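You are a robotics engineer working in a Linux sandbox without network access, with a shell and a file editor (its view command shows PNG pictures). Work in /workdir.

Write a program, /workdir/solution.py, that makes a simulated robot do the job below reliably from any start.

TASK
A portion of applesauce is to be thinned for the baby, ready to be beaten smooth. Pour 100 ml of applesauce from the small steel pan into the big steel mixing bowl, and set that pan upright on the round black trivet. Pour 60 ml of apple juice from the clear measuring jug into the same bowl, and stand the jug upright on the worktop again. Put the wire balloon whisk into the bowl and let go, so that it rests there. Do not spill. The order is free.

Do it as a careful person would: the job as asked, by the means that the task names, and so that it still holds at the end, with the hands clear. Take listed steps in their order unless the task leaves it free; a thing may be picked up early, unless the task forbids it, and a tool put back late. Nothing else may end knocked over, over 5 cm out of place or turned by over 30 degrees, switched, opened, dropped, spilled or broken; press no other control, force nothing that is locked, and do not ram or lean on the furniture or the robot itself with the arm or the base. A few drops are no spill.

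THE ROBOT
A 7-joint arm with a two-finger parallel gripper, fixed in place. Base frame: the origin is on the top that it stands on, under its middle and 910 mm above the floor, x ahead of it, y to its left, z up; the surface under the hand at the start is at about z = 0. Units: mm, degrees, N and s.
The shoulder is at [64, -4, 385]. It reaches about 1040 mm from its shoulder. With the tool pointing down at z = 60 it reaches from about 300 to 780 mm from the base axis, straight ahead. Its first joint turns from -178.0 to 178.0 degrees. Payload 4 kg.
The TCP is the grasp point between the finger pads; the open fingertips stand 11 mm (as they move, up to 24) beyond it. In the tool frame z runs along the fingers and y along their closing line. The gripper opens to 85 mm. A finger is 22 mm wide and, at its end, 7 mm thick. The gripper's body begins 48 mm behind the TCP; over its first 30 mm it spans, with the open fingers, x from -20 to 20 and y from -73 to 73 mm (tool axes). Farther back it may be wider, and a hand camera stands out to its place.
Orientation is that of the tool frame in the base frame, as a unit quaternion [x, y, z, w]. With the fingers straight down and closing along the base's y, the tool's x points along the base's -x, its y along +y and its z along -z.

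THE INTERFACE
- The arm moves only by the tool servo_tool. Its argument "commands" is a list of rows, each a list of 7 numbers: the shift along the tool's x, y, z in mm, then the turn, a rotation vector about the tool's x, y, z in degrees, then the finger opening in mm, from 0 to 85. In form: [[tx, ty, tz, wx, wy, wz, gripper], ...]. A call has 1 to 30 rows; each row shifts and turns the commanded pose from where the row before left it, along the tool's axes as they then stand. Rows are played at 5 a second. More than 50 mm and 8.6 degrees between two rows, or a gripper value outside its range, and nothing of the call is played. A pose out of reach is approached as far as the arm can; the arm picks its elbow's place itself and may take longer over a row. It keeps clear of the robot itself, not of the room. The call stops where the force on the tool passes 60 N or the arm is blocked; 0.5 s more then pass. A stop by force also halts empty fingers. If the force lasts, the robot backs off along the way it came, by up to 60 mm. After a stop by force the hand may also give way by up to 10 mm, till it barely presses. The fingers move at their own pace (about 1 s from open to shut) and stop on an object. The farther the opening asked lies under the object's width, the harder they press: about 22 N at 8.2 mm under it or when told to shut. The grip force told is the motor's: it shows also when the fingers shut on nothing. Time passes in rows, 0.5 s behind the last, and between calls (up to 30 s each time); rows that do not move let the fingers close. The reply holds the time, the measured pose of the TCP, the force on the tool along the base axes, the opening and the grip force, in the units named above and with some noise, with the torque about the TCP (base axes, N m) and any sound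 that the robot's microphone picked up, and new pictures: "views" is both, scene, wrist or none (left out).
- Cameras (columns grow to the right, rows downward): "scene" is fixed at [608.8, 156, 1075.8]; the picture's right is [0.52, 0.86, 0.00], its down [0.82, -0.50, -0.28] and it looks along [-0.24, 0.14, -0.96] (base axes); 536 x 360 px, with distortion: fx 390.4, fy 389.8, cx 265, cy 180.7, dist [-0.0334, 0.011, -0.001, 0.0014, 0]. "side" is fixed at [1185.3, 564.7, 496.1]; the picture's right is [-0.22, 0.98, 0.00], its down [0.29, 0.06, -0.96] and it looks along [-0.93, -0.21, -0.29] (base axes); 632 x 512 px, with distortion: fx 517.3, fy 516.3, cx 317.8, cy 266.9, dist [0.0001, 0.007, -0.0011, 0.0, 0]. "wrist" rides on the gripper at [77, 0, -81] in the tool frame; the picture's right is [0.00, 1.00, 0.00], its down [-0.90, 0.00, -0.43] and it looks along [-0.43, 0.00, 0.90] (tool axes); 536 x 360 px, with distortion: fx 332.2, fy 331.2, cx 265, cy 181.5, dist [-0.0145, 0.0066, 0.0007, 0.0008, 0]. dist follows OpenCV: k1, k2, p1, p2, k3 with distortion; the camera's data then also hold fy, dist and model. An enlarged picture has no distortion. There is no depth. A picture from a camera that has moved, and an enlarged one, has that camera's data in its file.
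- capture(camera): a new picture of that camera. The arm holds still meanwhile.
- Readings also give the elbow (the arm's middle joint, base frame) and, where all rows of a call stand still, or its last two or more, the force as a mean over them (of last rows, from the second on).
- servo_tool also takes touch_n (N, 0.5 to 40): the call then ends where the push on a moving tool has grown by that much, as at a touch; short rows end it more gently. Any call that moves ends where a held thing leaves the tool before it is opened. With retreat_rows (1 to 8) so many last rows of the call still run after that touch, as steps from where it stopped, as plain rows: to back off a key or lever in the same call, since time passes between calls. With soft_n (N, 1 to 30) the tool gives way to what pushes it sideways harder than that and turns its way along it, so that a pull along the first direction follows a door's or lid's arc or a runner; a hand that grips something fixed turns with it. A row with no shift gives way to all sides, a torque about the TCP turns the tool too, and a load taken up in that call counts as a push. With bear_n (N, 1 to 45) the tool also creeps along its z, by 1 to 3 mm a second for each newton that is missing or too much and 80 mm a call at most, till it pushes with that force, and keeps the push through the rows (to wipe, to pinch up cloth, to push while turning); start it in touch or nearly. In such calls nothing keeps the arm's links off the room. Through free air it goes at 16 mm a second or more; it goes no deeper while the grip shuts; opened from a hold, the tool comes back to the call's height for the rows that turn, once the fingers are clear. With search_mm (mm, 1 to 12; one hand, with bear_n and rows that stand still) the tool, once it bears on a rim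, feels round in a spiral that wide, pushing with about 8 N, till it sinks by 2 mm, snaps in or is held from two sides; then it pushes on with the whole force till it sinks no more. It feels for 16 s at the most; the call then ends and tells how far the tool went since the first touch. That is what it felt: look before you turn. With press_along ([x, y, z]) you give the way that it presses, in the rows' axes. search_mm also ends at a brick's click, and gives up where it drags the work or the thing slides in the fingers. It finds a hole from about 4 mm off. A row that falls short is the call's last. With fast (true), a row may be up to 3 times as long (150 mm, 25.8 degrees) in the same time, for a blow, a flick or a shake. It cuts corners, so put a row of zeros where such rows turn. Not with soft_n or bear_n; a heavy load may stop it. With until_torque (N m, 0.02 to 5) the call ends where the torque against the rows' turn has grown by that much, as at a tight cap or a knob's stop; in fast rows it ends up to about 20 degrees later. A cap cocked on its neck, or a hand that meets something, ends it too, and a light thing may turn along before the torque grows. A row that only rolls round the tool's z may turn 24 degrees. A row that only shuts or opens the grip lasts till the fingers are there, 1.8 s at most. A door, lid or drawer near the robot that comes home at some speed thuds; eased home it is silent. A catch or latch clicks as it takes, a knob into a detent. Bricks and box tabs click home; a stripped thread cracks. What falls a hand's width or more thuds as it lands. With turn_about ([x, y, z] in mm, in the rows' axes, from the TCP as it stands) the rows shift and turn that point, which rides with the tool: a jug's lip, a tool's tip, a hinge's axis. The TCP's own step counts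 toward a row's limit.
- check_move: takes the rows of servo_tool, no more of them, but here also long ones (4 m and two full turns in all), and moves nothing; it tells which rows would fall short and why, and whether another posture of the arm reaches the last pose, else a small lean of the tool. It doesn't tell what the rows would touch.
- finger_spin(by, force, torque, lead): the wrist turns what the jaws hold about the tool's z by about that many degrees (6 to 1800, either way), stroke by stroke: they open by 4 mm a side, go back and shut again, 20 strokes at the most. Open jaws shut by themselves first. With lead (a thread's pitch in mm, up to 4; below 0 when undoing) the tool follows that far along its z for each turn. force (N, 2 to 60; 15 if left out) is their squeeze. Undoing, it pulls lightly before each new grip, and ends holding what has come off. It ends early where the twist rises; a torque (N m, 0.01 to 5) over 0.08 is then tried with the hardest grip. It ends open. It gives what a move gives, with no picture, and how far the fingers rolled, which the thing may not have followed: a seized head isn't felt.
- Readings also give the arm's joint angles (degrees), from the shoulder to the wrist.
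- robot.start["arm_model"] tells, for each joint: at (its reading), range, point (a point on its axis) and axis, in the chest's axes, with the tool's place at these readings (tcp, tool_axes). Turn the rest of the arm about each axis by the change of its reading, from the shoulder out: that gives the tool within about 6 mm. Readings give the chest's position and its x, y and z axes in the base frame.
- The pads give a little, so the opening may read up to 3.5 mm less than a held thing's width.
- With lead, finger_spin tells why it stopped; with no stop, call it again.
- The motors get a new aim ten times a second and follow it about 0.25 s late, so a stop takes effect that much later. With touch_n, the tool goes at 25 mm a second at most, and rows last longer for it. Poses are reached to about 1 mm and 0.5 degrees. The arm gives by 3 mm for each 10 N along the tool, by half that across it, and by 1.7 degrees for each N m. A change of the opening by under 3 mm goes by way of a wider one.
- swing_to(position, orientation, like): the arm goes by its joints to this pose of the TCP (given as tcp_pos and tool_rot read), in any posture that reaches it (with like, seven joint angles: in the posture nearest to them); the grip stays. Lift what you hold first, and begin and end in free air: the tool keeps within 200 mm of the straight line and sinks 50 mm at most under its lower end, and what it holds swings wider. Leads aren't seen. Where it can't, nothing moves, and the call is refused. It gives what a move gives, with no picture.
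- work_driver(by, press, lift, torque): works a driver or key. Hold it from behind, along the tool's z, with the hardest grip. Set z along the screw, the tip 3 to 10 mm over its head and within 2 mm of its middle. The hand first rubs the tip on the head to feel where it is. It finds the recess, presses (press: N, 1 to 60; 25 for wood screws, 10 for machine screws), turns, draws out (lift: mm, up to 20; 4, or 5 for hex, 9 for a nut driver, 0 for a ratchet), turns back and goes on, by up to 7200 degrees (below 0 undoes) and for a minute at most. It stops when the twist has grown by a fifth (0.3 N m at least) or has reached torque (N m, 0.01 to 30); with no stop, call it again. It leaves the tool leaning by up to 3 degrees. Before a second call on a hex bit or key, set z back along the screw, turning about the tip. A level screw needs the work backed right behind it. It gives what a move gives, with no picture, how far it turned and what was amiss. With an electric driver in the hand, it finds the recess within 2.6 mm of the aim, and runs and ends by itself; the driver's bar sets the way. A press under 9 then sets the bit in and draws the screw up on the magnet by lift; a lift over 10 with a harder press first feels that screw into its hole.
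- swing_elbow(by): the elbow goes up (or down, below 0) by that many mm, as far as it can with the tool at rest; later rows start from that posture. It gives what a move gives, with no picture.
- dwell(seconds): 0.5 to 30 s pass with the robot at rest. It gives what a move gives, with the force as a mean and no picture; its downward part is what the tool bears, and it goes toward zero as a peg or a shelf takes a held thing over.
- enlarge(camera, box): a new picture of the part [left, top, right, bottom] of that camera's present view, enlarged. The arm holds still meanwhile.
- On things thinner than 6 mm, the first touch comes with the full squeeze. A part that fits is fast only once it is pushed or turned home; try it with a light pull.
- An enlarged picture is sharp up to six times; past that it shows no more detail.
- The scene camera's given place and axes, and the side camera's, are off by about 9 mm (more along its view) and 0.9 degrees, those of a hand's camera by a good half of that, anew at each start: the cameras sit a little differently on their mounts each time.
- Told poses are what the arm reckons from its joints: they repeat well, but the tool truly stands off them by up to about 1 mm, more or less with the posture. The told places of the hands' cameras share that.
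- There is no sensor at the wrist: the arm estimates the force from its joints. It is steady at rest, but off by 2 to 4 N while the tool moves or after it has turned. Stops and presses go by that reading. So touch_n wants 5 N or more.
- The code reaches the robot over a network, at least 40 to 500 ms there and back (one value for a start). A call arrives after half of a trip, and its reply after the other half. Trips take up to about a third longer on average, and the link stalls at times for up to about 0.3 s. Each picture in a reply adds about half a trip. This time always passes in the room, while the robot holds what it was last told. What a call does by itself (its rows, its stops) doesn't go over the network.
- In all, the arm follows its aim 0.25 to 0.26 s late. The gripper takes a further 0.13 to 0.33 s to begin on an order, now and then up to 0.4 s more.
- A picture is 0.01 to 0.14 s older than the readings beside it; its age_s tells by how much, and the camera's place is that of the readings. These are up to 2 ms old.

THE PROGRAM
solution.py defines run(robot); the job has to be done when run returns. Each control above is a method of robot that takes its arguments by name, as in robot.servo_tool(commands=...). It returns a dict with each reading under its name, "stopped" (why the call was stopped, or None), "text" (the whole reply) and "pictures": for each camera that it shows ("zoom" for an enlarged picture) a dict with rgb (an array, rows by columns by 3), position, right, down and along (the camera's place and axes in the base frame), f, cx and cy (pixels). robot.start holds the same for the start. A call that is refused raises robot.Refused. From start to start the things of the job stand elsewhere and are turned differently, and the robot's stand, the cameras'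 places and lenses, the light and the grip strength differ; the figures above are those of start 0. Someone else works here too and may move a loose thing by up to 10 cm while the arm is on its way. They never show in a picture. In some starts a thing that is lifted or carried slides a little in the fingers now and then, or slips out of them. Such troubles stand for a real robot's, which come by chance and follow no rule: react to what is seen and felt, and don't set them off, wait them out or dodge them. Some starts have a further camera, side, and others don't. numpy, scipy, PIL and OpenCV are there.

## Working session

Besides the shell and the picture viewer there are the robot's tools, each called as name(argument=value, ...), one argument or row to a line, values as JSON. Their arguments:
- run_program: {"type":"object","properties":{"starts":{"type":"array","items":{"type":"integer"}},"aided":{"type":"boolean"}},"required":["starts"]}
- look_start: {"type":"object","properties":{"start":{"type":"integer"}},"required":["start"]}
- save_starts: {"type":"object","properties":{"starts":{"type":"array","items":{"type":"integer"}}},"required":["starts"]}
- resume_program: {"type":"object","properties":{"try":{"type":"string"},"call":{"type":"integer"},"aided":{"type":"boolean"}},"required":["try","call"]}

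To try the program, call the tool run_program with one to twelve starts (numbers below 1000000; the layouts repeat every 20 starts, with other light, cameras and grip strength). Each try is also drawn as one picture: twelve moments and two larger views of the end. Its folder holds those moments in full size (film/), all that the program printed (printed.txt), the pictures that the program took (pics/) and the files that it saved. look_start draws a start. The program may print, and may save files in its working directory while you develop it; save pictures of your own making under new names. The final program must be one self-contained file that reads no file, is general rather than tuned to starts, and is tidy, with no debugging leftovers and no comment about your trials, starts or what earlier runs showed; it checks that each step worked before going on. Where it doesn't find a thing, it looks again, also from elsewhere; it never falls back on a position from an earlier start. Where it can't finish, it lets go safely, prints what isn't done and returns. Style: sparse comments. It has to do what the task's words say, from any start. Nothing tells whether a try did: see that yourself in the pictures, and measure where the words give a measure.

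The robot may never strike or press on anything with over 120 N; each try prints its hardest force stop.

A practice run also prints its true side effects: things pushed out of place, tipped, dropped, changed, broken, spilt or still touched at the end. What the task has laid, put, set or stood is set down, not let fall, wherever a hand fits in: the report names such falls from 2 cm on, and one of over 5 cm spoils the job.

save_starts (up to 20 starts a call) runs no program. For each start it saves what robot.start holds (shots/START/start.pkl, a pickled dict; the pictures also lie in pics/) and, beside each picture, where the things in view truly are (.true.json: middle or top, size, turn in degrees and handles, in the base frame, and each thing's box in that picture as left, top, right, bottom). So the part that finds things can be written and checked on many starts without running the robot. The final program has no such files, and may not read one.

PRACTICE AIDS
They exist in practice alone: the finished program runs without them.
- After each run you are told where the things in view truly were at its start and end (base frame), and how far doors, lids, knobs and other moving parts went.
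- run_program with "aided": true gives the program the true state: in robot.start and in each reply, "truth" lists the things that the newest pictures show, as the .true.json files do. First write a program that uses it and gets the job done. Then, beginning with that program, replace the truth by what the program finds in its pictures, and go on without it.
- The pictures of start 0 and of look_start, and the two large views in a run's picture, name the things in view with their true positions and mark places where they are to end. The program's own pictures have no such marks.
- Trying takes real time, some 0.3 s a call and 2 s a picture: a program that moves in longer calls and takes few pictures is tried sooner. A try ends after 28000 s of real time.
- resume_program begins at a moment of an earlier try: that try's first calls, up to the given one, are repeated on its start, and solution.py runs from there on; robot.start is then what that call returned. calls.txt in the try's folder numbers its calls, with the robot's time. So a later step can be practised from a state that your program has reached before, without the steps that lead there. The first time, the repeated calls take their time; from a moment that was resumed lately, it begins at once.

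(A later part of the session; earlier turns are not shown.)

```bash
cd /workdir && ls && ls src dev runs && wc -l src/* && cat src/a_head.py src/b_shapes.py
```

```text
dev
pics
runs
shots
solution.py
src
start0
tmp
dev:
base.py
g1.py
g2.py
g3.py
kin.py
lib.py
lib0.py
look.py
mont.py
mount4.npy
mounts.pkl
off.py
p1.py
show.py
sim.py
t1.py
t2.py
t3.py
t4.py
t5.py
t6.py
t7.py
t8.py
view.py

runs:
002_start7
003_start0
004_start4
005_start4
006_start2
006_start4
006_start6
007_start0
007_start13
008_start1
008_start11
008_start15
008_start16
008_start19
008_start24
008_start3
008_start33
008_start5
008_start7
008_start8
008_start9
009_start21
009_start24
009_start44
009_start53

src:
a_head.py
b_shapes.py
c_view.py
d_arm.py
e_sight.py
f_job.py
   88 src/a_head.py
  230 src/b_shapes.py
  148 src/c_view.py
  212 src/d_arm.py
  221 src/e_sight.py
  394 src/f_job.py
 1293 total
"""Pour applesauce and apple juice into the mixing bowl and rest the whisk in it (mm, degrees, ml)."""
from collections import namedtuple

import cv2
import numpy as np
from scipy import ndimage
from scipy.optimize import brentq, least_squares
from scipy.spatial.transform import Rotation as Rot

SAUCE_ML = 100
JUICE_ML = 60

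X, Y, Z = np.eye(3)


class Trouble(Exception):
    """A step did not work."""


class Lost(Trouble):
    """A thing was not found anywhere."""


# ---------------------------------------------------------------- geometry

def unit(v):
    v = np.asarray(v, float)
    return v / (np.linalg.norm(v, axis=-1, keepdims=True) + 1e-12)


def shift(x=0.0, y=0.0, z=0.0):
    T = np.eye(4)
    T[:3, 3] = x, y, z
    return T


def turn(axis, degrees=1.0, about=(0, 0, 0)):
    T = np.eye(4)
    T[:3, :3] = cv2.Rodrigues(np.radians(np.asarray(axis, float) * degrees))[0]
    T[:3, 3] = about - T[:3, :3] @ about
    return T


def nudge(x):
    return shift(*x[:3]) @ turn(x[3:6])


def inv(T):
    return np.linalg.inv(T)


def apply(T, points):
    return np.asarray(points, float) @ np.swapaxes(T[..., :3, :3], -1, -2) + (T[:3, 3] if T.ndim == 2 else T[:, None, :3, 3])


def standing(x, y, yaw=0.0, z=0.0):
    return shift(x, y, z) @ turn(Z, yaw)


def heading(v):
    return np.degrees(np.arctan2(v[1], v[0]))


def toward(degrees):
    t = np.radians(degrees)
    return np.stack([np.cos(t), np.sin(t), 0 * t], -1)


def wrap(degrees):
    return (degrees + 180) % 360 - 180


def tilt_of(T):
    return np.degrees(np.arccos(np.clip(T[2, 2], -1, 1)))


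def apart(A, B):
    """Distance and angle between two poses."""
    return np.linalg.norm(A[:3, 3] - B[:3, 3]), np.degrees(Rot.from_matrix(A[:3, :3].T @ B[:3, :3]).magnitude())


def resample(rows, spacing):
    rows = np.asarray(rows, float)
    s = np.r_[0, np.cumsum(np.linalg.norm(np.diff(rows, axis=0), axis=1))]
    at = np.linspace(0, s[-1], int(s[-1] / spacing) + 2)
    return np.stack([np.interp(at, s, column) for column in rows.T], 1)


# ---------------------------------------------------------------- shapes
# Each thing's frame lies under its axis, with x along the handle (for the whisk: toward the balloon).

def ring(radius, z, spout=None, count=96):
    t = np.linspace(-180, 180, count, endpoint=False)
    if spout:
        at, out, width = spout
        radius = radius + out * np.exp(-(wrap(t - at) / width) ** 2)[:, None]
    return radius * toward(t) + z * Z


def bar_sides(eye, spine):
    """Silhouettes of a bar with an oval section, given by rows of x, z, half width and half thickness."""
    middle = np.c_[spine[:, 0], np.zeros(len(spine)), spine[:, 1]]
    along = unit(np.gradient(middle, axis=0))
    out = unit(np.cross(along, middle - eye))
    wide, thick = spine[:, 2:3] * Y, spine[:, 3:4] * np.cross(along, Y)
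    share = unit(np.c_[(out * wide).sum(1), (out * thick).sum(1)])
    half = share[:, :1] * wide + share[:, 1:] * thick
    return [middle + half, middle - half]


def cone_sides(eye, foot, slope, low, high):
    cosine = (foot + slope * eye[2]) / (np.hypot(*eye[:2]) + 1e-9)
    if cosine > 0.8:
        return []
    z = np.linspace(low, high, 24)[:, None]
    return [(foot + slope * z) * toward(heading(eye) + s * np.degrees(np.arccos(cosine))) + z * Z for s in (1, -1)]


class Hollow(namedtuple("Hollow", "floor radius slope top")):
    """The conical inside of a vessel. A liquid's surface is where up . point = level, in the vessel's frame."""

    def volume(self, up, level):
        z = np.linspace(self.floor, self.top, 1500)
        r = self.radius + self.slope * z
        d = np.clip((level - up[2] * z) / (r * max(np.hypot(*up[:2]), 1e-3)), -1, 1)
        return np.mean(r * r * (np.arccos(-d) + d * np.sqrt(1 - d * d))) * (self.top - self.floor) / 1000

    def level(self, up, volume):
        return brentq(lambda level: self.volume(up, level) - volume, -100, 200)

    def shore(self, up, level):
        """The liquid's edge along the wall and, where the floor lies bare, across it."""
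        lean, r = max(np.hypot(*up[:2]), 1e-3), self.radius + self.slope * self.floor
        wet = np.degrees(np.arccos(np.clip((up[2] * self.floor - level) / (r * lean), -0.9999, 0.9999)))
        out = toward(heading(-up) + np.linspace(-wet, wet, 120))
        z = ((level - self.radius * out @ up) / (up[2] + self.slope * out @ up))[:, None]
        wall = (self.radius + self.slope * z) * out + z * Z
        return wall, np.linspace(wall[0], wall[-1], 40)[3:-3]


class Thing:
    """A kind of thing, known by its outline.

    levels: heights at which the outline is sought; sure: the least fit that counts as found;
    posts: its bulk as upright cylinders (x, radius, bottom, top).
    """
    round, sure, elevation = False, 0.5, 75

    @staticmethod
    def field(image):
        """Edge directions as doubled-angle vectors, of length near 1 for any clear edge, however faint."""
        gy, gx = np.gradient(blur(image, 0.7))
        xx, yy, xy = (blur(g, 0.8) for g in (gx * gx, gy * gy, gx * gy))
        return np.dstack([xx - yy, 2 * xy]) / (xx + yy + 0.5 * blur(xx + yy, 3) + 2)[..., None]

    @classmethod
    def pattern(cls):
        curves = cls.outline(1e5 * Z)
        tangents = np.concatenate([np.gradient(c, axis=0) for c in curves])
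        return np.concatenate(curves), -toward(2 * heading(tangents.T))[:, :2] / len(tangents)

    @classmethod
    def confirm(cls, view, T, score):
        T, _ = refine(cls, [view], T, (4, 3, 2))
        return T, support([(view, cls.curves(view, T))])

    @classmethod
    def recheck(cls, view, T):
        """The pose from a close view that may show only a part of the thing; None if it is not there."""
        fitted, fit = refine(cls, [view], T)
        return fitted if fit > 0.8 * cls.sure and max(apart(fitted, T)) < 10 else None

    @classmethod
    def curves(cls, view, T):
        return [apply(T, c) for c in cls.outline(apply(inv(T), view.eye))]

    @staticmethod
    def looks_right(view, T):
        return True


class Bowl(Thing):
    name, radius, height, middle, size = "mixing bowl", 129.6, 124.7, (0, 0, 110), 150
    round, levels = True, (5, 125)
    posts = [(0, 130, 0, 125)]

    @staticmethod
    def outline(eye):
        return [ring(Bowl.radius, Bowl.height, count=150), ring(123.1, 121.7, count=100), ring(50, 4, count=40)]


class Trivet(Thing):
    name, radius, height, middle, size = "trivet", 90.5, 18, (0, 0, 15), 110
    round, levels, sure = True, (15,), 0.6
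    posts = [(0, 91, 0, 18)]

    @staticmethod
    def outline(eye):
        return [ring(Trivet.radius, 14.5)]

    @staticmethod
    def looks_right(view, T):
        inside, outside = (view.colour(apply(T, ring(r, 15))).sum() for r in (84, 115))
        return inside < 0.65 * outside


class Pan(Thing):
    name, radius, height, middle, size = "pan", 68.25, 71.9, (70, 0, 70), 165
    levels, sure, elevation = (73,), 0.6, 58
    posts = [(0, 72, 0, 72), (115, 22, 48, 80), (160, 24, 60, 90), (202, 20, 72, 98)]
    lip = np.array([0, -75.6, 71.9])
    hollow = Hollow(floor=3.0, radius=63.3, slope=0.0, top=71.9)
    lip_ahead, lip_heights = 8, ((0, 15, 36), (225, 215, 158))
    handle = resample([(92, 58, 12, 9), (110, 63, 11.3, 9), (130, 68, 13, 9), (160, 76, 15, 9),
                       (190, 84, 15.3, 9), (208, 89, 14.5, 8)], 4)

    @staticmethod
    def outline(eye):
        return [ring(Pan.radius, Pan.height, (-90, 7.4, 15.8))] + bar_sides(eye, Pan.handle)

    @staticmethod
    def looks_right(view, T):
        red, _, blue = view.colour(apply(T, ring(25, 50)))
        return red > 1.35 * blue and view.colour(apply(T, np.linspace((110, 0, 68), (190, 0, 88), 9)))[0] < 0.8 * red


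class Jug(Thing):
    name, radius, height, middle, size = "jug", 59.9, 145.3, (10, 0, 85), 125
    levels, sure, elevation = (8, 142), 0.45, 50
    posts = [(0, 60, 0, 146), (-55, 17, 110, 146), (88, 16, 22, 140)]
    lip = np.array([-70.5, 0, 145.3])
    foot, slope = 50.4, 0.0654
    hollow = Hollow(floor=5.3, radius=47.7, slope=slope, top=145.3)
    lip_ahead, lip_heights = -12, ((0, 20, 56, 70), (298, 280, 200, 180))
    handle = resample([(x, z, 11, 6) for x, z in
                       [(64, 133), (82, 133), (91, 130), (96, 122), (97, 110), (95, 34)]], 4)

    @staticmethod
    def outline(eye):
        return ([ring(Jug.radius, Jug.height, (180, 11, 17.6)), ring(Jug.foot, 3, count=48)]
                + bar_sides(eye, Jug.handle) + cone_sides(eye, Jug.foot, Jug.slope, 10, 125))


class Whisk(Thing):
    """Wires and glints make no steady outline, so the whisk is known as a patch of fine detail on plain ground."""
    name, radius, height, middle, size = "whisk", 27, 53, (0, 0, 20), 165
    levels, sure = (19,), 0.78
    posts = [(x, 22, 0, 30) for x in (-125, -85, -45, -5)] + [(x, 30, 0, 53) for x in (40, 80, 115)]
    profile = np.array([(-143, 3), (-136, 10), (-26, 10.7), (-18, 5), (0, 7), (20, 11), (40, 16), (60, 21.5),
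                        (80, 25.5), (97, 27), (108, 26), (118, 23.7), (130, 17.5), (138, 11), (144, 2)])

    @staticmethod
    def field(image):
        image = np.log(image + 30)
        detail = blur((blur(image, 0.6) - blur(image, 1.2)) ** 2, 0.9)
        return (detail / (detail + 0.3 * blur(detail, 3) + 3 * np.median(detail) + 1e-5))[..., None]

    @classmethod
    def patches(cls, step):
        x, y = np.meshgrid(np.arange(-200, 201.0, step), np.arange(-60, 61.0, step))
        body = np.abs(y) < np.interp(x, *cls.profile.T, left=-1, right=-1)
        away = ndimage.distance_transform_edt(~body, sampling=(step, 0.5 * step))
        return np.stack([x, y, 19 + 0 * x], -1), body, (away > 4) & (away < 20)

    @classmethod
    def pattern(cls):
        points, body, around = cls.patches(1)
        against = around * (1 + 4 * (np.abs(points[..., 1]) < 10))
        return points[body | around], (body / body.sum() - against / against.sum())[body | around, None]

    @classmethod
    def confirm(cls, view, T, score):
        points, body, around = cls.patches(2)
        x, y, _ = np.moveaxis(points, -1, 0)
        detail = cls.field(sample(view.rgb.mean(2), view.project(apply(T, points))))
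        parts = [x < -80, np.abs(x + 50) < 30, np.abs(x - 10) < 30] + [(x > 60) & (np.abs(y - k) < 8) for k in (-17, 0, 17)]
        ends = [detail[around & (k * x > 150) & (np.abs(y) < 14)].mean() for k in (-1, 1)]
        return T, score + min(detail[body & part].mean() for part in parts) - np.mean(ends)

    @classmethod
    def recheck(cls, view, T):
        points, body, around = cls.patches(2)
        uv = view.project(apply(T, points))
        detail, seen = cls.field(sample(blur(view.rgb.mean(2), 1), uv)), view.shows(uv)
        there = (body & seen).sum() > 150 and detail[body & seen].mean() - detail[around & seen].mean() > 0.22
        return T if there else None

    @staticmethod
    def looks_right(view, T):
        through, around = (view.colour(apply(T @ shift(97), ring(r, 25))).sum() for r in (17, 55))
        return 0.6 < through / around < 1.1


def finger_outline(grow=0.0):
    """The silhouette of the open fingers as the hand's camera sees it, in the tool frame."""
    tip, half, inner, outer = 11 + grow, 9.7 + grow, 42.5 - grow, 50.8 + grow
    corners = np.array([(half, outer, tip - 12), (half, outer, tip), (half, inner, tip), (-half, inner, tip), (-half, inner, tip - 28)])
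    return [np.linspace(a, b, count + 2)[1:-1] * (1, side, 1)
            for side in (1, -1) for a, b, count in zip(corners, corners[1:], (6, 6, 14, 18))]


Grip = namedtuple("Grip", "tool opening gaps")


def hand_at(x, z, pitch):
    """The tool at (x, 0, z), closing along y and pointing toward -x, pitch degrees below level."""
    return shift(x, 0, z) @ turn(Y, 270 - pitch)


PAN_GRIP = Grip(hand_at(106, 62, 48), 60, (17, 30))
PAN_PINCH = [Grip(hand_at(110, 68, 90) @ turn(Z, flip), 55, (17, 30)) for flip in (0, 180)]
JUG_GRIP = Grip(hand_at(75.5, 125, 72), 48, (16, 26))
JUG_PINCH = [Grip(turn(Z, side * at) @ shift(56.5) @ turn(Z, lean) @ hand_at(0, 134, pitch), 36, (1, 14))
             for side in (1, -1) for at in range(35, 146, 15) for lean in (90, -90) for pitch in (42, 55, 70)]
WHISK_GRIPS = [Grip(shift(-45, 0, 17) @ turn(Z, flip) @ hand_at(0, 0, pitch) @ shift(z=-10), 50, (16, 26))
               for flip in (0, 180) for pitch in (65, 78, 90, 102, 115)]
```

```bash
cd /workdir && cat src/c_view.py src/d_arm.py
```

```text
# ---------------------------------------------------------------- pictures

class View:
    """A picture with its camera; mount corrects the camera's told pose, in the camera's own axes."""

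    def __init__(self, pic, mount=np.eye(4)):
        self.rgb = np.asarray(pic["rgb"], np.float32)
        self.smooth = blur(self.rgb, 0.7)
        self.linear = blur((self.rgb / 255) ** 2.2, 0.7)
        self.told = shift(*pic["position"])
        self.told[:3, :3] = Rot.from_matrix(np.array([pic["right"], pic["down"], pic["along"]]).T).as_matrix()
        self.f = np.array([pic["f"], pic.get("fy", pic["f"])])
        self.c = np.array([pic["cx"], pic["cy"]])
        self.dist = np.array(pic.get("dist", np.zeros(5)), float)
        self.size = np.array(self.rgb.shape[1::-1])
        self.visible = np.pad(np.ones(self.size[::-1] - 10, np.float32), 5)
        self.correct(mount)

    def correct(self, mount):
        T = self.told @ mount
        self.eye, self.axes = T[:3, 3], T[:3, :3]

    def project(self, points):
        c = (np.asarray(points, float) - self.eye) @ self.axes
        depth = np.maximum(c[..., 2], 1.0)
        x, y = np.clip(c[..., 0] / depth, -2, 2), np.clip(c[..., 1] / depth, -2, 2)
        k1, k2, p1, p2, k3 = self.dist
        r2 = x * x + y * y
        k = 1 + r2 * (k1 + r2 * (k2 + r2 * k3))
        return np.stack([x * k + 2 * p1 * x * y + p2 * (r2 + 2 * x * x),
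                         y * k + 2 * p2 * x * y + p1 * (r2 + 2 * y * y)], -1) * self.f + self.c

    def hide(self, points):
        cv2.fillConvexPoly(self.visible, cv2.convexHull(self.project(points).astype(np.int32)), 0)

    def shows(self, uv):
        return sample(self.visible, uv) > 0.99

    def pixels_per_mm(self, point):
        return self.f[0] / max((point - self.eye) @ self.axes[:, 2], 50)

    def colour(self, points):
        return np.median(sample(self.smooth, self.project(points)), axis=0)


def sample(image, uv):
    flat = np.asarray(uv, np.float32).reshape(len(uv), -1, 2)
    out = cv2.remap(image, flat[..., 0], flat[..., 1], cv2.INTER_LINEAR, borderMode=cv2.BORDER_REPLICATE)
    return out.reshape(uv.shape[:-1] + image.shape[2:])


def blur(image, sigma):
    return cv2.GaussianBlur(image, (0, 0), sigma)


def level_grid(centre, cells, step, z=0.0):
    axis = np.arange(-cells, cells + 1) * step
    return np.stack(np.meshgrid(axis + centre[0], axis + centre[1], z), -1)[:, :, 0]


def locate(thing, view, centre, span, count=3):
    """Poses of a thing standing within span of centre, with how well each fits, best first."""
    step = np.clip(1 / view.pixels_per_mm(np.r_[centre[:2], 0]), 2.0, 3.0)
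    points, values = thing.pattern()
    half = int(np.hypot(*points[:, :2].T).max() / step) + 2
    grid = level_grid(centre, int(span / step) + half, step)
    layers = []
    for z in thing.levels:
        uv = view.project(grid + z * Z)
        field = thing.field(sample(view.rgb.mean(2), uv)) * view.shows(uv)[..., None]
        layers.append((field.astype(np.float32), np.abs(points[:, 2] - z) < 20))
    best, best_yaw = -np.inf, 0
    for yaw in [0] if thing.round else np.arange(0, 360, np.degrees(2.5 / half)):
        cells = np.rint(apply(turn(Z, yaw), points) / step).astype(int) + half
        score = 0
        for field, on in layers:
            template = np.zeros((2 * half + 1, 2 * half + 1, field.shape[2]), np.float32)
            np.add.at(template, (cells[on, 1], cells[on, 0]), values[on])
            score = score + cv2.matchTemplate(field, template, cv2.TM_CCORR)
        best, best_yaw = np.maximum(best, score), np.where(score > best, yaw, best_yaw)
    peaks = np.argwhere((best == ndimage.maximum_filter(best, 15)) & (best > 0.03))
    found = [(standing(*grid[r + half, c + half, :2], best_yaw[r, c]), best[r, c])
             for r, c in sorted(peaks, key=lambda peak: -best[tuple(peak)])[:4 * count]]
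    found = [(T, score) for T, score in found if thing.looks_right(view, T)][:count]
    return sorted((thing.confirm(view, T, score) for T, score in found), key=lambda item: -item[1])


Edges = namedtuple("Edges", "at normal weight seen")


def find_edges(view, curves, reach):
    """For each point of the curves, the picture's edge within reach pixels across it."""
    lines = [view.project(c) for c in curves]
    uv = np.concatenate(lines)
    along = unit(np.concatenate([np.gradient(line, axis=0) for line in lines]))
    normal = along[:, ::-1] * (1, -1)
    s = np.arange(-reach - 1, reach + 1.01, 0.5)
    patch = sample(view.linear, uv[:, None, None] + s[:, None, None] * normal[:, None, None]
                   + np.arange(-3, 4)[:, None] * along[:, None, None])
    patch *= 116 / (patch.mean((1, 2, 3), keepdims=True) + 0.005) ** 0.55  # place edges in linear light, weigh in grey levels
    across = np.linalg.norm((patch[:, 2:] - patch[:, :-2]).mean(2), axis=-1) / 3 ** 0.5
    lengthwise = np.linalg.norm(patch[:, 1:-1, 4:].mean(2) - patch[:, 1:-1, :3].mean(2), axis=-1) / 4 / 3 ** 0.5
    g, s = across[:, 1:-1], s[2:-2]
    peak = (g >= across[:, 2:]) & (g >= across[:, :-2]) & (g > 2.5 * lengthwise[:, 1:-1])
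    merit = np.minimum(g, 8 + 0.1 * g) * peak * np.exp(-0.85 * (s / reach) ** 2)
    i, k = np.arange(len(uv)), merit.argmax(1)
    a, b, c = across[i, k], across[i, k + 1], across[i, k + 2]
    offset = s[k] + 0.25 * np.clip((a - c) / (a - 2 * b + c - 1e-9), -1, 1)
    seen = view.shows(uv)
    return Edges(uv + offset[:, None] * normal, normal, np.clip((b - 0.8) / 2, 0, 1) * seen * peak[i, k], seen)


def misfit(view, curves, edges):
    return ((view.project(np.concatenate(curves)) - edges.at) * edges.normal).sum(1)


def support(parts, least=0.6):
    """The share of the curves' visible points that lie on an edge; it drops where less than least is visible."""
    edges = [find_edges(view, curves, 2) for view, curves in parts]
    found = sum((e.weight * (np.abs(misfit(*part, e)) < 1.5)).sum() for part, e in zip(parts, edges))
    return found / sum(max(e.seen.sum(), least * len(e.seen)) for e in edges)


def align(model, spread, reaches=(8, 5, 3, 2, 2), start=None):
    """Fit the parameters of model(x) -> [(view, curves)] to the edges; also gives the support."""
    spread = np.asarray(spread, float)
    x = np.zeros(len(spread)) if start is None else start
    for reach in reaches:
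        edges = [find_edges(view, curves, reach) for view, curves in model(x)]

        def residuals(x):
            return np.concatenate([misfit(*part, e) * e.weight for part, e in zip(model(x), edges)] + [x / spread])

        x = least_squares(residuals, x, loss="cauchy", f_scale=max(0.5, reach / 4), x_scale=spread, max_nfev=12).x
    return x, support(model(x), 0.3)


def refine(thing, views, T, reaches=(8, 5, 3, 2, 2)):
    """Fit a standing thing's place and yaw."""
    outlines = [thing.outline(apply(inv(T), view.eye)) for view in views]

    def model(x):
        return [(view, [apply(T @ standing(*x), c) for c in curves]) for view, curves in zip(views, outlines)]

    x, found = align(model, [10, 10] if thing.round else [10, 10, 10], reaches)
    return T @ standing(*x), found


# ---------------------------------------------------------------- arm

class Chain:
    """Forward and inverse kinematics, for batches, from the arm model that the robot reports."""

    def __init__(self, start):
        model = start["arm_model"]
        origin, axes = np.array(start["chest position"]), np.array(start["chest axes"])
        self.at = np.array(model["at"], float)
        self.lo, self.hi = np.array(model["range"], float).T
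        self.point = np.array(model["point"]) @ axes + origin
        self.axis = unit(np.array(model["axis"]) @ axes)
        self.tcp = np.array(model["tcp"]) @ axes + origin
        self.tool = Rot.from_matrix((np.array(model["tool_axes"]) @ axes).T).as_matrix()
        self.cross = np.array([np.cross(np.eye(3), a) for a in self.axis])

    def forward(self, q):
        t = np.radians(q - self.at)[..., None, None]
        turns = np.eye(3) + np.sin(t) * self.cross + (1 - np.cos(t)) * (self.cross @ self.cross)
        R, p = np.broadcast_to(np.eye(3), (len(q), 3, 3)), np.zeros((len(q), 3))
        points, axes = [], []
        for j in range(7):
            points.append(R @ self.point[j] + p)
            axes.append(R @ self.axis[j])
            R = R @ turns[:, j]
            p = points[-1] - R @ self.point[j]
        return R @ self.tcp + p, R @ self.tool, np.stack(points, 1), np.stack(axes, 1)

    def inverse(self, q, T):
        """Joint angles nearest to q for the poses T, how far they miss, and the joints' places."""
        lo, hi = self.lo + 4, self.hi - 4
        for _ in range(6):
            p, R, points, axes = self.forward(q)
            error = np.c_[T[:, :3, 3] - p, 300 * Rot.from_matrix(T[:, :3, :3] @ R.transpose(0, 2, 1)).as_rotvec()]
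            miss = np.linalg.norm(error, axis=1)
            if miss.max() < 1:
                break
            J = np.concatenate([np.cross(axes, p[:, None] - points), 300 * axes], 2)
            for _ in range(2):
                dq = np.degrees(J @ np.linalg.solve(J.transpose(0, 2, 1) @ J + 100 * np.eye(6), error[..., None]))[..., 0]
                J = J * ~(((q >= hi) & (dq > 0)) | ((q <= lo) & (dq < 0)))[..., None]
            q = np.clip(q + dq / np.maximum(1, np.abs(dq).max(1, keepdims=True) / 25), lo, hi)
        return q, miss, points


def spin_between(A, B):
    quat = Rot.from_matrix(B[..., :3, :3] @ np.swapaxes(A[..., :3, :3], -1, -2)).as_quat()
    return wrap(2 * np.degrees(np.arctan2(quat[..., 2], quat[..., 3])))


def between(A, B, spin, t):
    """Poses at the shares t of the way from A to B, turning by spin about the vertical."""
    spin, t = np.reshape(spin, (-1, 1)), np.reshape(t, (-1, 1))
    a, b = Rot.from_matrix(A[..., :3, :3]), Rot.from_matrix(B[..., :3, :3])
    lean = (a.inv() * Rot.from_rotvec(-spin * Z, degrees=True) * b).as_rotvec()
    T = A + t[..., None] * (B - A)
    T[:, :3, :3] = (Rot.from_rotvec(t * spin * Z, degrees=True) * a * Rot.from_rotvec(t * lean)).as_matrix()
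    return T


def gap_to_posts(points, posts):
    """Level and upward distances from points to upright cylinders (x, y, top, radius)."""
    offset = points[..., None, :] - posts[:, :3]
    return np.linalg.norm(offset[..., :2], axis=-1) - posts[:, 3], offset[..., 2]


class Arm:
    """Plans and plays moves. While something is held, poses are those of the held thing."""
    BLOCKED = 1000
    HAND = np.array([(0, 0, 0, 22), (0, 42, -55, 26), (0, -42, -55, 26), (0, 0, -100, 42), (77, 0, -95, 25),
                     (-52, 0, -120, 30), (55, 25, -165, 28), (55, -25, -165, 28), (0, 0, -160, 46), (0, 0, -235, 48)])
    LINK_RADIUS, CLUTTER_HEIGHT, STAND_RADIUS = 52, 125, 290

    def __init__(self, robot):
        self.robot = robot
        self.chain = Chain(robot.start)
        self.base = self.chain.point[0] * (1, 1, 0)
        self.opening = 85
        self.held, self.grip = None, np.eye(4)
        self.read(robot.start)

    def read(self, reply):
        self.tool = shift(*reply["tcp_pos"])
        self.tool[:3, :3] = Rot.from_quat(reply["tool_rot"]).as_matrix()
        self.q = np.array(reply["joint angles"], float)
        self.gap = reply["finger_gap"]
        return reply

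    @property
    def pose(self):
        return self.tool @ inv(self.grip)

    def upright(self, tool):
        """A high pose with the fingers straight down, from which tool is reached without a further spin."""
        out = (apply(tool, -310 * Z) - self.base) * (1, 1, 0)
        place = self.base + unit(out) * np.clip(np.linalg.norm(out), 400, 600) + 270 * Z
        return shift(*place) @ turn(Z, spin_between(turn(Y, 180), tool)) @ turn(Y, 180)

    def room(self, T, joints, posts):
        """How far the arm, the hand and a thing held upright stay from the obstacles."""
        links = np.concatenate([np.linspace(joints[:, a], joints[:, a + 2], 5, axis=1)[:, 1:] for a in (1, 3)], 1)
        hand = apply(T @ self.grip, self.HAND[:, :3])
        balls, radii = np.concatenate([links, hand], 1), np.r_[[self.LINK_RADIUS] * 8, self.HAND[:, 3]]
        side, above = gap_to_posts(balls, posts)
        room = [np.hypot(side.clip(0), above.clip(0)).min(2) - radii,
                links[..., 2] - self.LINK_RADIUS - self.CLUTTER_HEIGHT,
                balls[..., 0] - radii + 20]  # the camera mast rises behind the arm's base
        if self.held:
            x, radius, low, _ = np.transpose(self.held.posts)
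            side, above = gap_to_posts(apply(T, np.c_[x, 0 * x, low]), posts)
            room.append(np.maximum(side - radius[:, None], above).min(2) + 1e3 * (T[:, 2, 2:3] < 0.99))
        return np.concatenate(room, 1).min(1)

    def strain(self, q, T, room):
        """A cost for nearness to joint limits, obstacles and the clutter around the robot's stand."""
        hand = apply(T @ self.grip, self.HAND[1:, :3])
        side, above = gap_to_posts(hand, np.array([[*self.base[:2], self.CLUTTER_HEIGHT, self.STAND_RADIUS]]))
        over_stand = (np.maximum(side, above)[..., 0] - self.HAND[1:, 3]).min(1)
        slack = np.minimum(q - self.chain.lo, self.chain.hi - q)
        return (4 * ((1 - slack / 25).clip(0) ** 2).sum(1) + 4 * (1 - room / 25).clip(0, 1) ** 2
                + (-over_stand / 20).clip(0))

    def rehearse(self, q, A, B, posts):
        """Follow each leg from A to B both ways round; gives the better way's end angles, cost and spin."""
        count = len(q)
        spin = spin_between(A, B)
        if np.abs(spin).max() > 3:
            spin, q, A, B = np.r_[spin, spin - np.copysign(360, spin)], np.r_[q, q], np.r_[A, A], np.r_[B, B]
        worst, travel = 0, 0
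        leeway = np.minimum(self.room(A, self.chain.forward(q)[2], posts) - 3, 0)
        for t in np.linspace(0, 1, 7 if len(q) == count else 19)[1:]:
            T = between(A, B, spin, t)
            new, miss, joints = self.chain.inverse(q, T @ self.grip)
            room = self.room(T, joints, posts)
            worst = np.maximum(worst, self.strain(new, T, room) + self.BLOCKED * ((miss > 3) | (room < leeway * (t < 1))))
            q, travel = new, travel + np.abs(new - q).max(1)
        cost = worst + travel / 200
        best = cost.reshape(-1, count).argmin(0) * count + np.arange(count)
        return q[best], cost[best], spin[best]

    def costs(self, routes, posts):
        """The cost of passing through the poses of each route in turn; BLOCKED or more where that fails."""
        routes = np.array(routes)
        q, at, cost = np.tile(self.q, (len(routes), 1)), np.tile(self.pose, (len(routes), 1, 1)), np.zeros(len(routes))
        for goal in routes.swapaxes(0, 1):
            alive = cost < self.BLOCKED
            if alive.any():
                q[alive], more, _ = self.rehearse(q[alive], at[alive], goal[alive], posts)
                cost[alive] += more
            at = goal
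        return cost

    def choose(self, routes, posts, dislike=0):
        cost = self.costs(routes, posts) + dislike
        if cost.min() >= self.BLOCKED:
            raise Trouble("the arm finds no clear way")
        return int(cost.argmin())

    def path(self, A, B, speed, rate, spin=None):
        """One pose per row, easing in and out; speed and rate are the most mm and degrees in a row."""
        spin = spin_between(A, B) if spin is None else spin
        probe = between(A, B, spin, np.linspace(0, 1, 21)) @ self.grip
        length, angle = 20 * np.max([apart(a, b) for a, b in zip(probe, probe[1:])], axis=0)
        pace = np.r_[0.5, np.ones(max(int(np.ceil(max(length / speed, angle / rate))) - 1, 0)), 0.5]
        return list(between(A, B, spin, np.cumsum(pace) / pace.sum()))

    def play(self, poses, **options):
        tools = [self.tool] + [T @ self.grip for T in poses]
        steps = [inv(a) @ b for a, b in zip(tools, tools[1:])]
        rows = [np.r_[s[:3, 3], Rot.from_matrix(s[:3, :3]).as_rotvec(degrees=True), self.opening].tolist() for s in steps]
        for first in range(0, len(rows), 30):
            reply = self.read(self.robot.servo_tool(commands=rows[first:first + 30], **options))
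            if self.held and ("left the tool" in (reply["stopped"] or "") or self.gap < 1):
                name, self.held, self.grip = self.held.name, None, np.eye(4)
                raise Trouble(f"the {name} slipped out of the fingers")
            if reply["stopped"] and "touch_n" in options:
                return reply
            if reply["stopped"]:
                raise Trouble(f"a move was stopped: {reply['stopped']}")
        distance, angle = apart(self.tool, tools[-1])
        if distance > 15 or angle > 6:
            raise Trouble("a move fell short")
        return reply

    def move(self, T, speed=40, rate=8, spin=None, **options):
        return self.play(self.path(self.pose, T, speed, rate, spin), **options)

    def travel(self, route, posts, speed=45, rate=8):
        q, at, poses = self.q[None], self.pose, []
        for goal in route:
            q, _, spin = self.rehearse(q, at[None], goal[None], posts)
            poses += self.path(at, goal, speed, rate, spin[0])
            at = goal
        self.play(poses)

    def straighten(self, posts):
        routes = [[self.upright(self.tool) @ turn(Z, spin)] for spin in range(-180, 180, 30)]
        self.travel(routes[self.choose(routes, posts)], posts)
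        self.raise_elbow()

    def fingers(self, opening):
        self.opening = opening
        self.play([self.pose] * 3)

    def raise_elbow(self):
        if abs(self.q[2]) > 15:
            try:
                self.read(self.robot.swing_elbow(by=200))
            except self.robot.Refused:
                pass
```

```bash
cd /workdir && cat src/e_sight.py
```

```text
# ---------------------------------------------------------------- looking

class Sight:
    """Keeps track of where the things are."""
    SWEEP = (45, 0, 80, -40)

    def __init__(self, robot, arm):
        self.robot, self.arm = robot, arm
        self.mounts = {"wrist": np.eye(4), "scene": np.eye(4)}
        self.camera = inv(arm.tool) @ View(robot.start["pictures"]["wrist"]).told
        self.places = {}

    def posts(self, *but):
        rows = [(*apply(T, (x, 0, top)), radius) for thing, T in self.places.items() if thing not in but
                for x, radius, _, top in thing.posts]
        return np.array(rows + [(0, 0, 0, 0)], float)

    def wrist_view(self, pic):
        view, half = View(pic, self.mounts["wrist"]), self.arm.gap / 2
        tip = np.interp(half, (0, 20, 42.5), (26, 24, 13))
        for side in (1, -1):
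            for wide, ys, zs in ((12, (half - 1, half + 12), (tip, tip - 40)), (15, (half, half + 32), (tip - 40, -45))):
                view.hide(apply(self.arm.tool, [(x, side * y, z) for x in (-wide, wide) for y in ys for z in zs]))
        return view

    def look(self):
        return self.wrist_view(self.arm.play([self.arm.pose], views="wrist")["pictures"]["wrist"])

    def overview(self):
        return View(self.robot.capture(camera="scene")["pictures"]["scene"], self.mounts["scene"])

    def closer(self, view, points):
        uv = view.project(points)
        box = np.r_[(uv.min(0) - 12).clip(0, view.size - 40), (uv.max(0) + 12).clip(40, view.size)]
        return self.wrist_view(self.robot.enlarge(camera="wrist", box=box.tolist())["pictures"]["zoom"])

    def aim(self, point, elevation, distance, side=0, roll=None):
        """Point the hand's camera at a place, as nearly in the wanted way as the arm allows."""
        routes, dislike = [], []
        for steeper in (0, 14, -14, -28):
            for aside in (0, -25, 25):
                for spin in (0, -60, 60, -120, 120) if roll is None else (roll, roll - 30, roll + 30):
                    tool = (shift(*point) @ turn(Z, heading(point - self.arm.base) + side + aside)
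                            @ turn(Y, 90 + elevation + steeper) @ turn(Z, -90 - spin) @ shift(z=-distance) @ inv(self.camera))
                    routes.append([shift(z=max(0, 230 - tool[2, 3])) @ tool])
                    dislike.append(abs(steeper) / 10 + abs(aside) / 60)
        self.arm.opening = 85
        cost = self.arm.costs(routes, self.posts()) + dislike
        if cost.min() > 4:
            self.arm.straighten(self.posts())
        self.arm.travel(routes[self.arm.choose(routes, self.posts(), dislike)], self.posts())

    def in_overview(self, thing, view):
        found = locate(thing, view, self.arm.base + (350, 250, 0), 650)
        return [T for T, fit in found if fit > 0.7 * thing.sure and T[0, 3] > 0
                and 200 < np.linalg.norm(T[:3, 3] - self.arm.base) < 1000]

    def guesses(self, thing):
        if thing in self.places:
            yield self.places[thing], 0
        for k, bearing in enumerate(self.SWEEP):
            side = (20, -20)[k % 2]
            yield from ((T, side) for T in self.in_overview(thing, self.overview()))
            spot = self.arm.base + 580 * toward(bearing)
            self.aim(spot, 75, 600)
            yield from ((T, side) for T, fit in locate(thing, self.look(), spot, 450, 2) if fit > 0.7 * thing.sure)

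    def find(self, thing):
        """Look at a thing from close by, searching for it if it is not where it was last seen."""
        for T, side in self.guesses(thing):
            for _ in range(3):
                middle = apply(T, thing.middle)
                try:
                    self.aim(middle, thing.elevation, 420, side)
                except Trouble:
                    break
                view = self.look()
                T, fit = (locate(thing, view, T[:3, 3] * (1, 1, 0), 150) or [(T, 0)])[0]
                centred = np.linalg.norm(apply(T, thing.middle) - middle) < 45
                if centred and fit > thing.sure:
                    self.places[thing] = T
                    return view
                if centred or fit < 0.7 * thing.sure:
                    break
        raise Lost(f"the {thing.name} was not found")

    def survey(self):
        view = View(self.robot.start["pictures"]["scene"])
        for thing in (Bowl, Trivet, Pan, Jug, Whisk):
            for T in self.in_overview(thing, view)[:1]:
                self.places[thing] = T

    def fit_fingers(self, views):
        """Shift the hand's camera so that the dark, open fingers appear where they should."""
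        brightest = np.log(np.max([view.smooth.mean(2) for view in views], 0) + 10)
        shifts = np.stack(np.meshgrid(*[np.arange(-18, 18.1, 1.5)] * 3), -1).reshape(-1, 1, 3)
        view = views[0]
        view.correct(np.eye(4))
        outside, inside = (sample(brightest, view.project(apply(view.told @ inv(self.camera), np.concatenate(finger_outline(grow)))
                                                          - shifts @ view.axes.T)) for grow in (1.5, -1.5))
        self.mounts["wrist"] = shift(*shifts[(outside - inside).clip(-0.7, 0.7).mean(1).argmax(), 0])

    def calibrate_wrist(self):
        """Fit the hand camera's mount to the fingers and to the trivet as seen from three sides."""
        self.fit_fingers([View(self.robot.start["pictures"]["wrist"])])
        views = [self.find(Trivet)]
        tools, trivet = [self.arm.tool], self.places[Trivet]
        beside = trivet[:3, 3] + 130 * toward(heading(trivet[:3, 3] - self.arm.base) - 90)
        for way in ((trivet[:3, 3], 78, 320, 0, 0), (beside, 72, 520, 0, 110)):
            self.aim(*way)
            views.append(self.look())
            tools.append(self.arm.tool)
        self.fit_fingers(views)
        self.camera[:3, 3] = np.mean([(inv(tool) @ view.told)[:3, 3] for tool, view in zip(tools, views)], 0)
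        fingers = [[apply(view.told @ inv(self.camera), c) for c in finger_outline()] for view in views]
        for view in views:
            view.visible[5:-5, 5:-5] = 1

        def model(x):
            for view in views:
                view.correct(nudge(x))
            return [(view, Trivet.curves(view, shift(*x[6:]) @ trivet)) for view in views] + list(zip(views, fingers))

        x, _ = align(model, [6, 6, 6, 0.6, 0.6, 0.6, 10, 10], (12, 8, 5, 3, 2, 2), np.r_[self.mounts["wrist"][:3, 3], np.zeros(5)])
        parts = model(x)
        if min(support([part]) for part in parts[:3]) < 0.7 or support(parts[3:]) < 0.5:
            raise Trouble("the hand's camera could not be calibrated")
        self.mounts["wrist"], self.places[Trivet] = nudge(x), shift(*x[6:]) @ trivet

    def calibrate_scene(self):
        """Fit the scene camera's mount to the things just seen from close by."""
        view, things = self.overview(), (Bowl, Trivet, Pan)
        offsets = [self.places[thing][:3, 3] - T[:3, 3] for thing in things
                   for T, fit in locate(thing, view, self.places[thing][:3, 3], 60, 1) if fit > thing.sure]
        before = self.mounts["scene"]

        def model(x):
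            view.correct(before @ nudge(x))
            return [(view, thing.curves(view, self.places[thing])) for thing in things]

        starts = [np.r_[offset @ view.axes, 0, 0, 0] for offset in offsets + [np.zeros(3)]]
        x, _ = max((align(model, [20, 20, 20, 0.5, 0.5, 1], (4, 3, 2), start) for start in starts), key=lambda fit: fit[1])
        self.mounts["scene"] = before @ nudge(x)

    def watch(self, thing):
        """Check on a round thing with both cameras while the hand is full; gives how far it has moved, or None."""
        views, old = [self.look(), self.overview()], self.places[thing]

        def evidence(T):
            return sum(support([(view, thing.curves(view, T))], 0.8) ** 2 for view in views) ** 0.5

        others = [refine(thing, views, T, (4, 3, 2))[0] for view in views for T, _ in locate(thing, view, old[:3, 3], 140, 2)]
        best = max(others + [old], key=evidence)
        if evidence(best) > max(0.42, evidence(old) + 0.12):
            self.places[thing] = best
            return apart(best, old)[0]
        return 0.0 if evidence(old) > 0.3 else None

    def fit_held(self, curves, spread, views, tries):
        """Fit the held thing's pose in the fingers; curves(view, T, extra) are its edges at pose T."""
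        tool, pose = self.arm.tool, self.arm.pose

        def placed(x):
            return tool @ nudge(x) @ inv(tool) @ pose

        def model(x, views=views):
            return [(view, curves(view, placed(x), x[6:])) for view in views]

        starts = [np.r_[slide, 0, sag, 0, np.zeros(len(spread) - 6)] for slide, sag in tries]
        best = None
        for start in starts:
            x, _ = align(lambda x: model(x, views[:1]), spread, (14, 8, 5), start)
            x, fit = align(model, spread, (5, 3, 2, 2), x)
            best = max(best or (x, fit), (x, fit), key=lambda item: item[1])
            if fit > 0.75:
                break
        if best[1] < 0.45:
            raise Trouble(f"the {self.arm.held.name} is not seen to sit well in the fingers")
        self.arm.grip = inv(placed(best[0])) @ tool
        return best[0][6:]

    def slips(self):
        down = -self.arm.tool[2, :3]
        return [(mm * down, sag) for mm in (0, 6, 12) for sag in (0, -6, 6, -13, -20)]

    def held_pan(self):
        self.fit_held(lambda view, T, _: Pan.curves(view, T), [4, 1, 4, 2, 6, 3], [self.look()], self.slips())

    def held_jug(self, volume, measure=False):
        """Fit the jug's pose in the fingers from its rim and the juice's edge; gives the juice's volume."""
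        hollow, pose = Jug.hollow, self.arm.pose
        level = hollow.level(pose[2, :3], volume)
        wall = hollow.shore(pose[2, :3], level)[0]
        centre = (wall.min(0) + wall.max(0)) / 2
        centre += (level - pose[2, :3] @ centre) * pose[2, :3]
        rim = ring(Jug.radius, Jug.height, count=144)[28:-27]

        def curves(view, T, extra):
            shore = hollow.shore(T[2, :3], T[2, :3] @ centre + extra[0])
            return [apply(T, c) for c in (rim, *shore[:1 + measure])]

        views = [self.look()]
        if measure:
            views.append(self.closer(views[0], apply(pose, wall)))
        rise, = self.fit_held(curves, [3, 1, 3, 2, 6, 2, 5 if measure else 0.5], views, self.slips())
        up = self.arm.pose[2, :3]
        return hollow.volume(up, up @ centre + rise)

    def heap(self):
        """The area in square mm that the sauce covers in the bowl."""
        bowl = self.places[Bowl]
        view = self.closer(self.look(), apply(bowl, ring(85, 20)))
        top = sample(view.smooth, view.project(level_grid(bowl[:3, 3], 180, 0.5, 12)))
        orange = (top[..., 0] - top[..., 2]).clip(0)
        labels, count = ndimage.label(ndimage.binary_opening(orange > max(25, 0.7 * np.percentile(orange, 99)), iterations=3))
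        if not count:
            return 0.0
        cells = np.argwhere(labels == np.bincount(labels[labels > 0]).argmax())
        return 0.25 * cv2.contourArea(cv2.convexHull(cells.astype(np.int32)))
```

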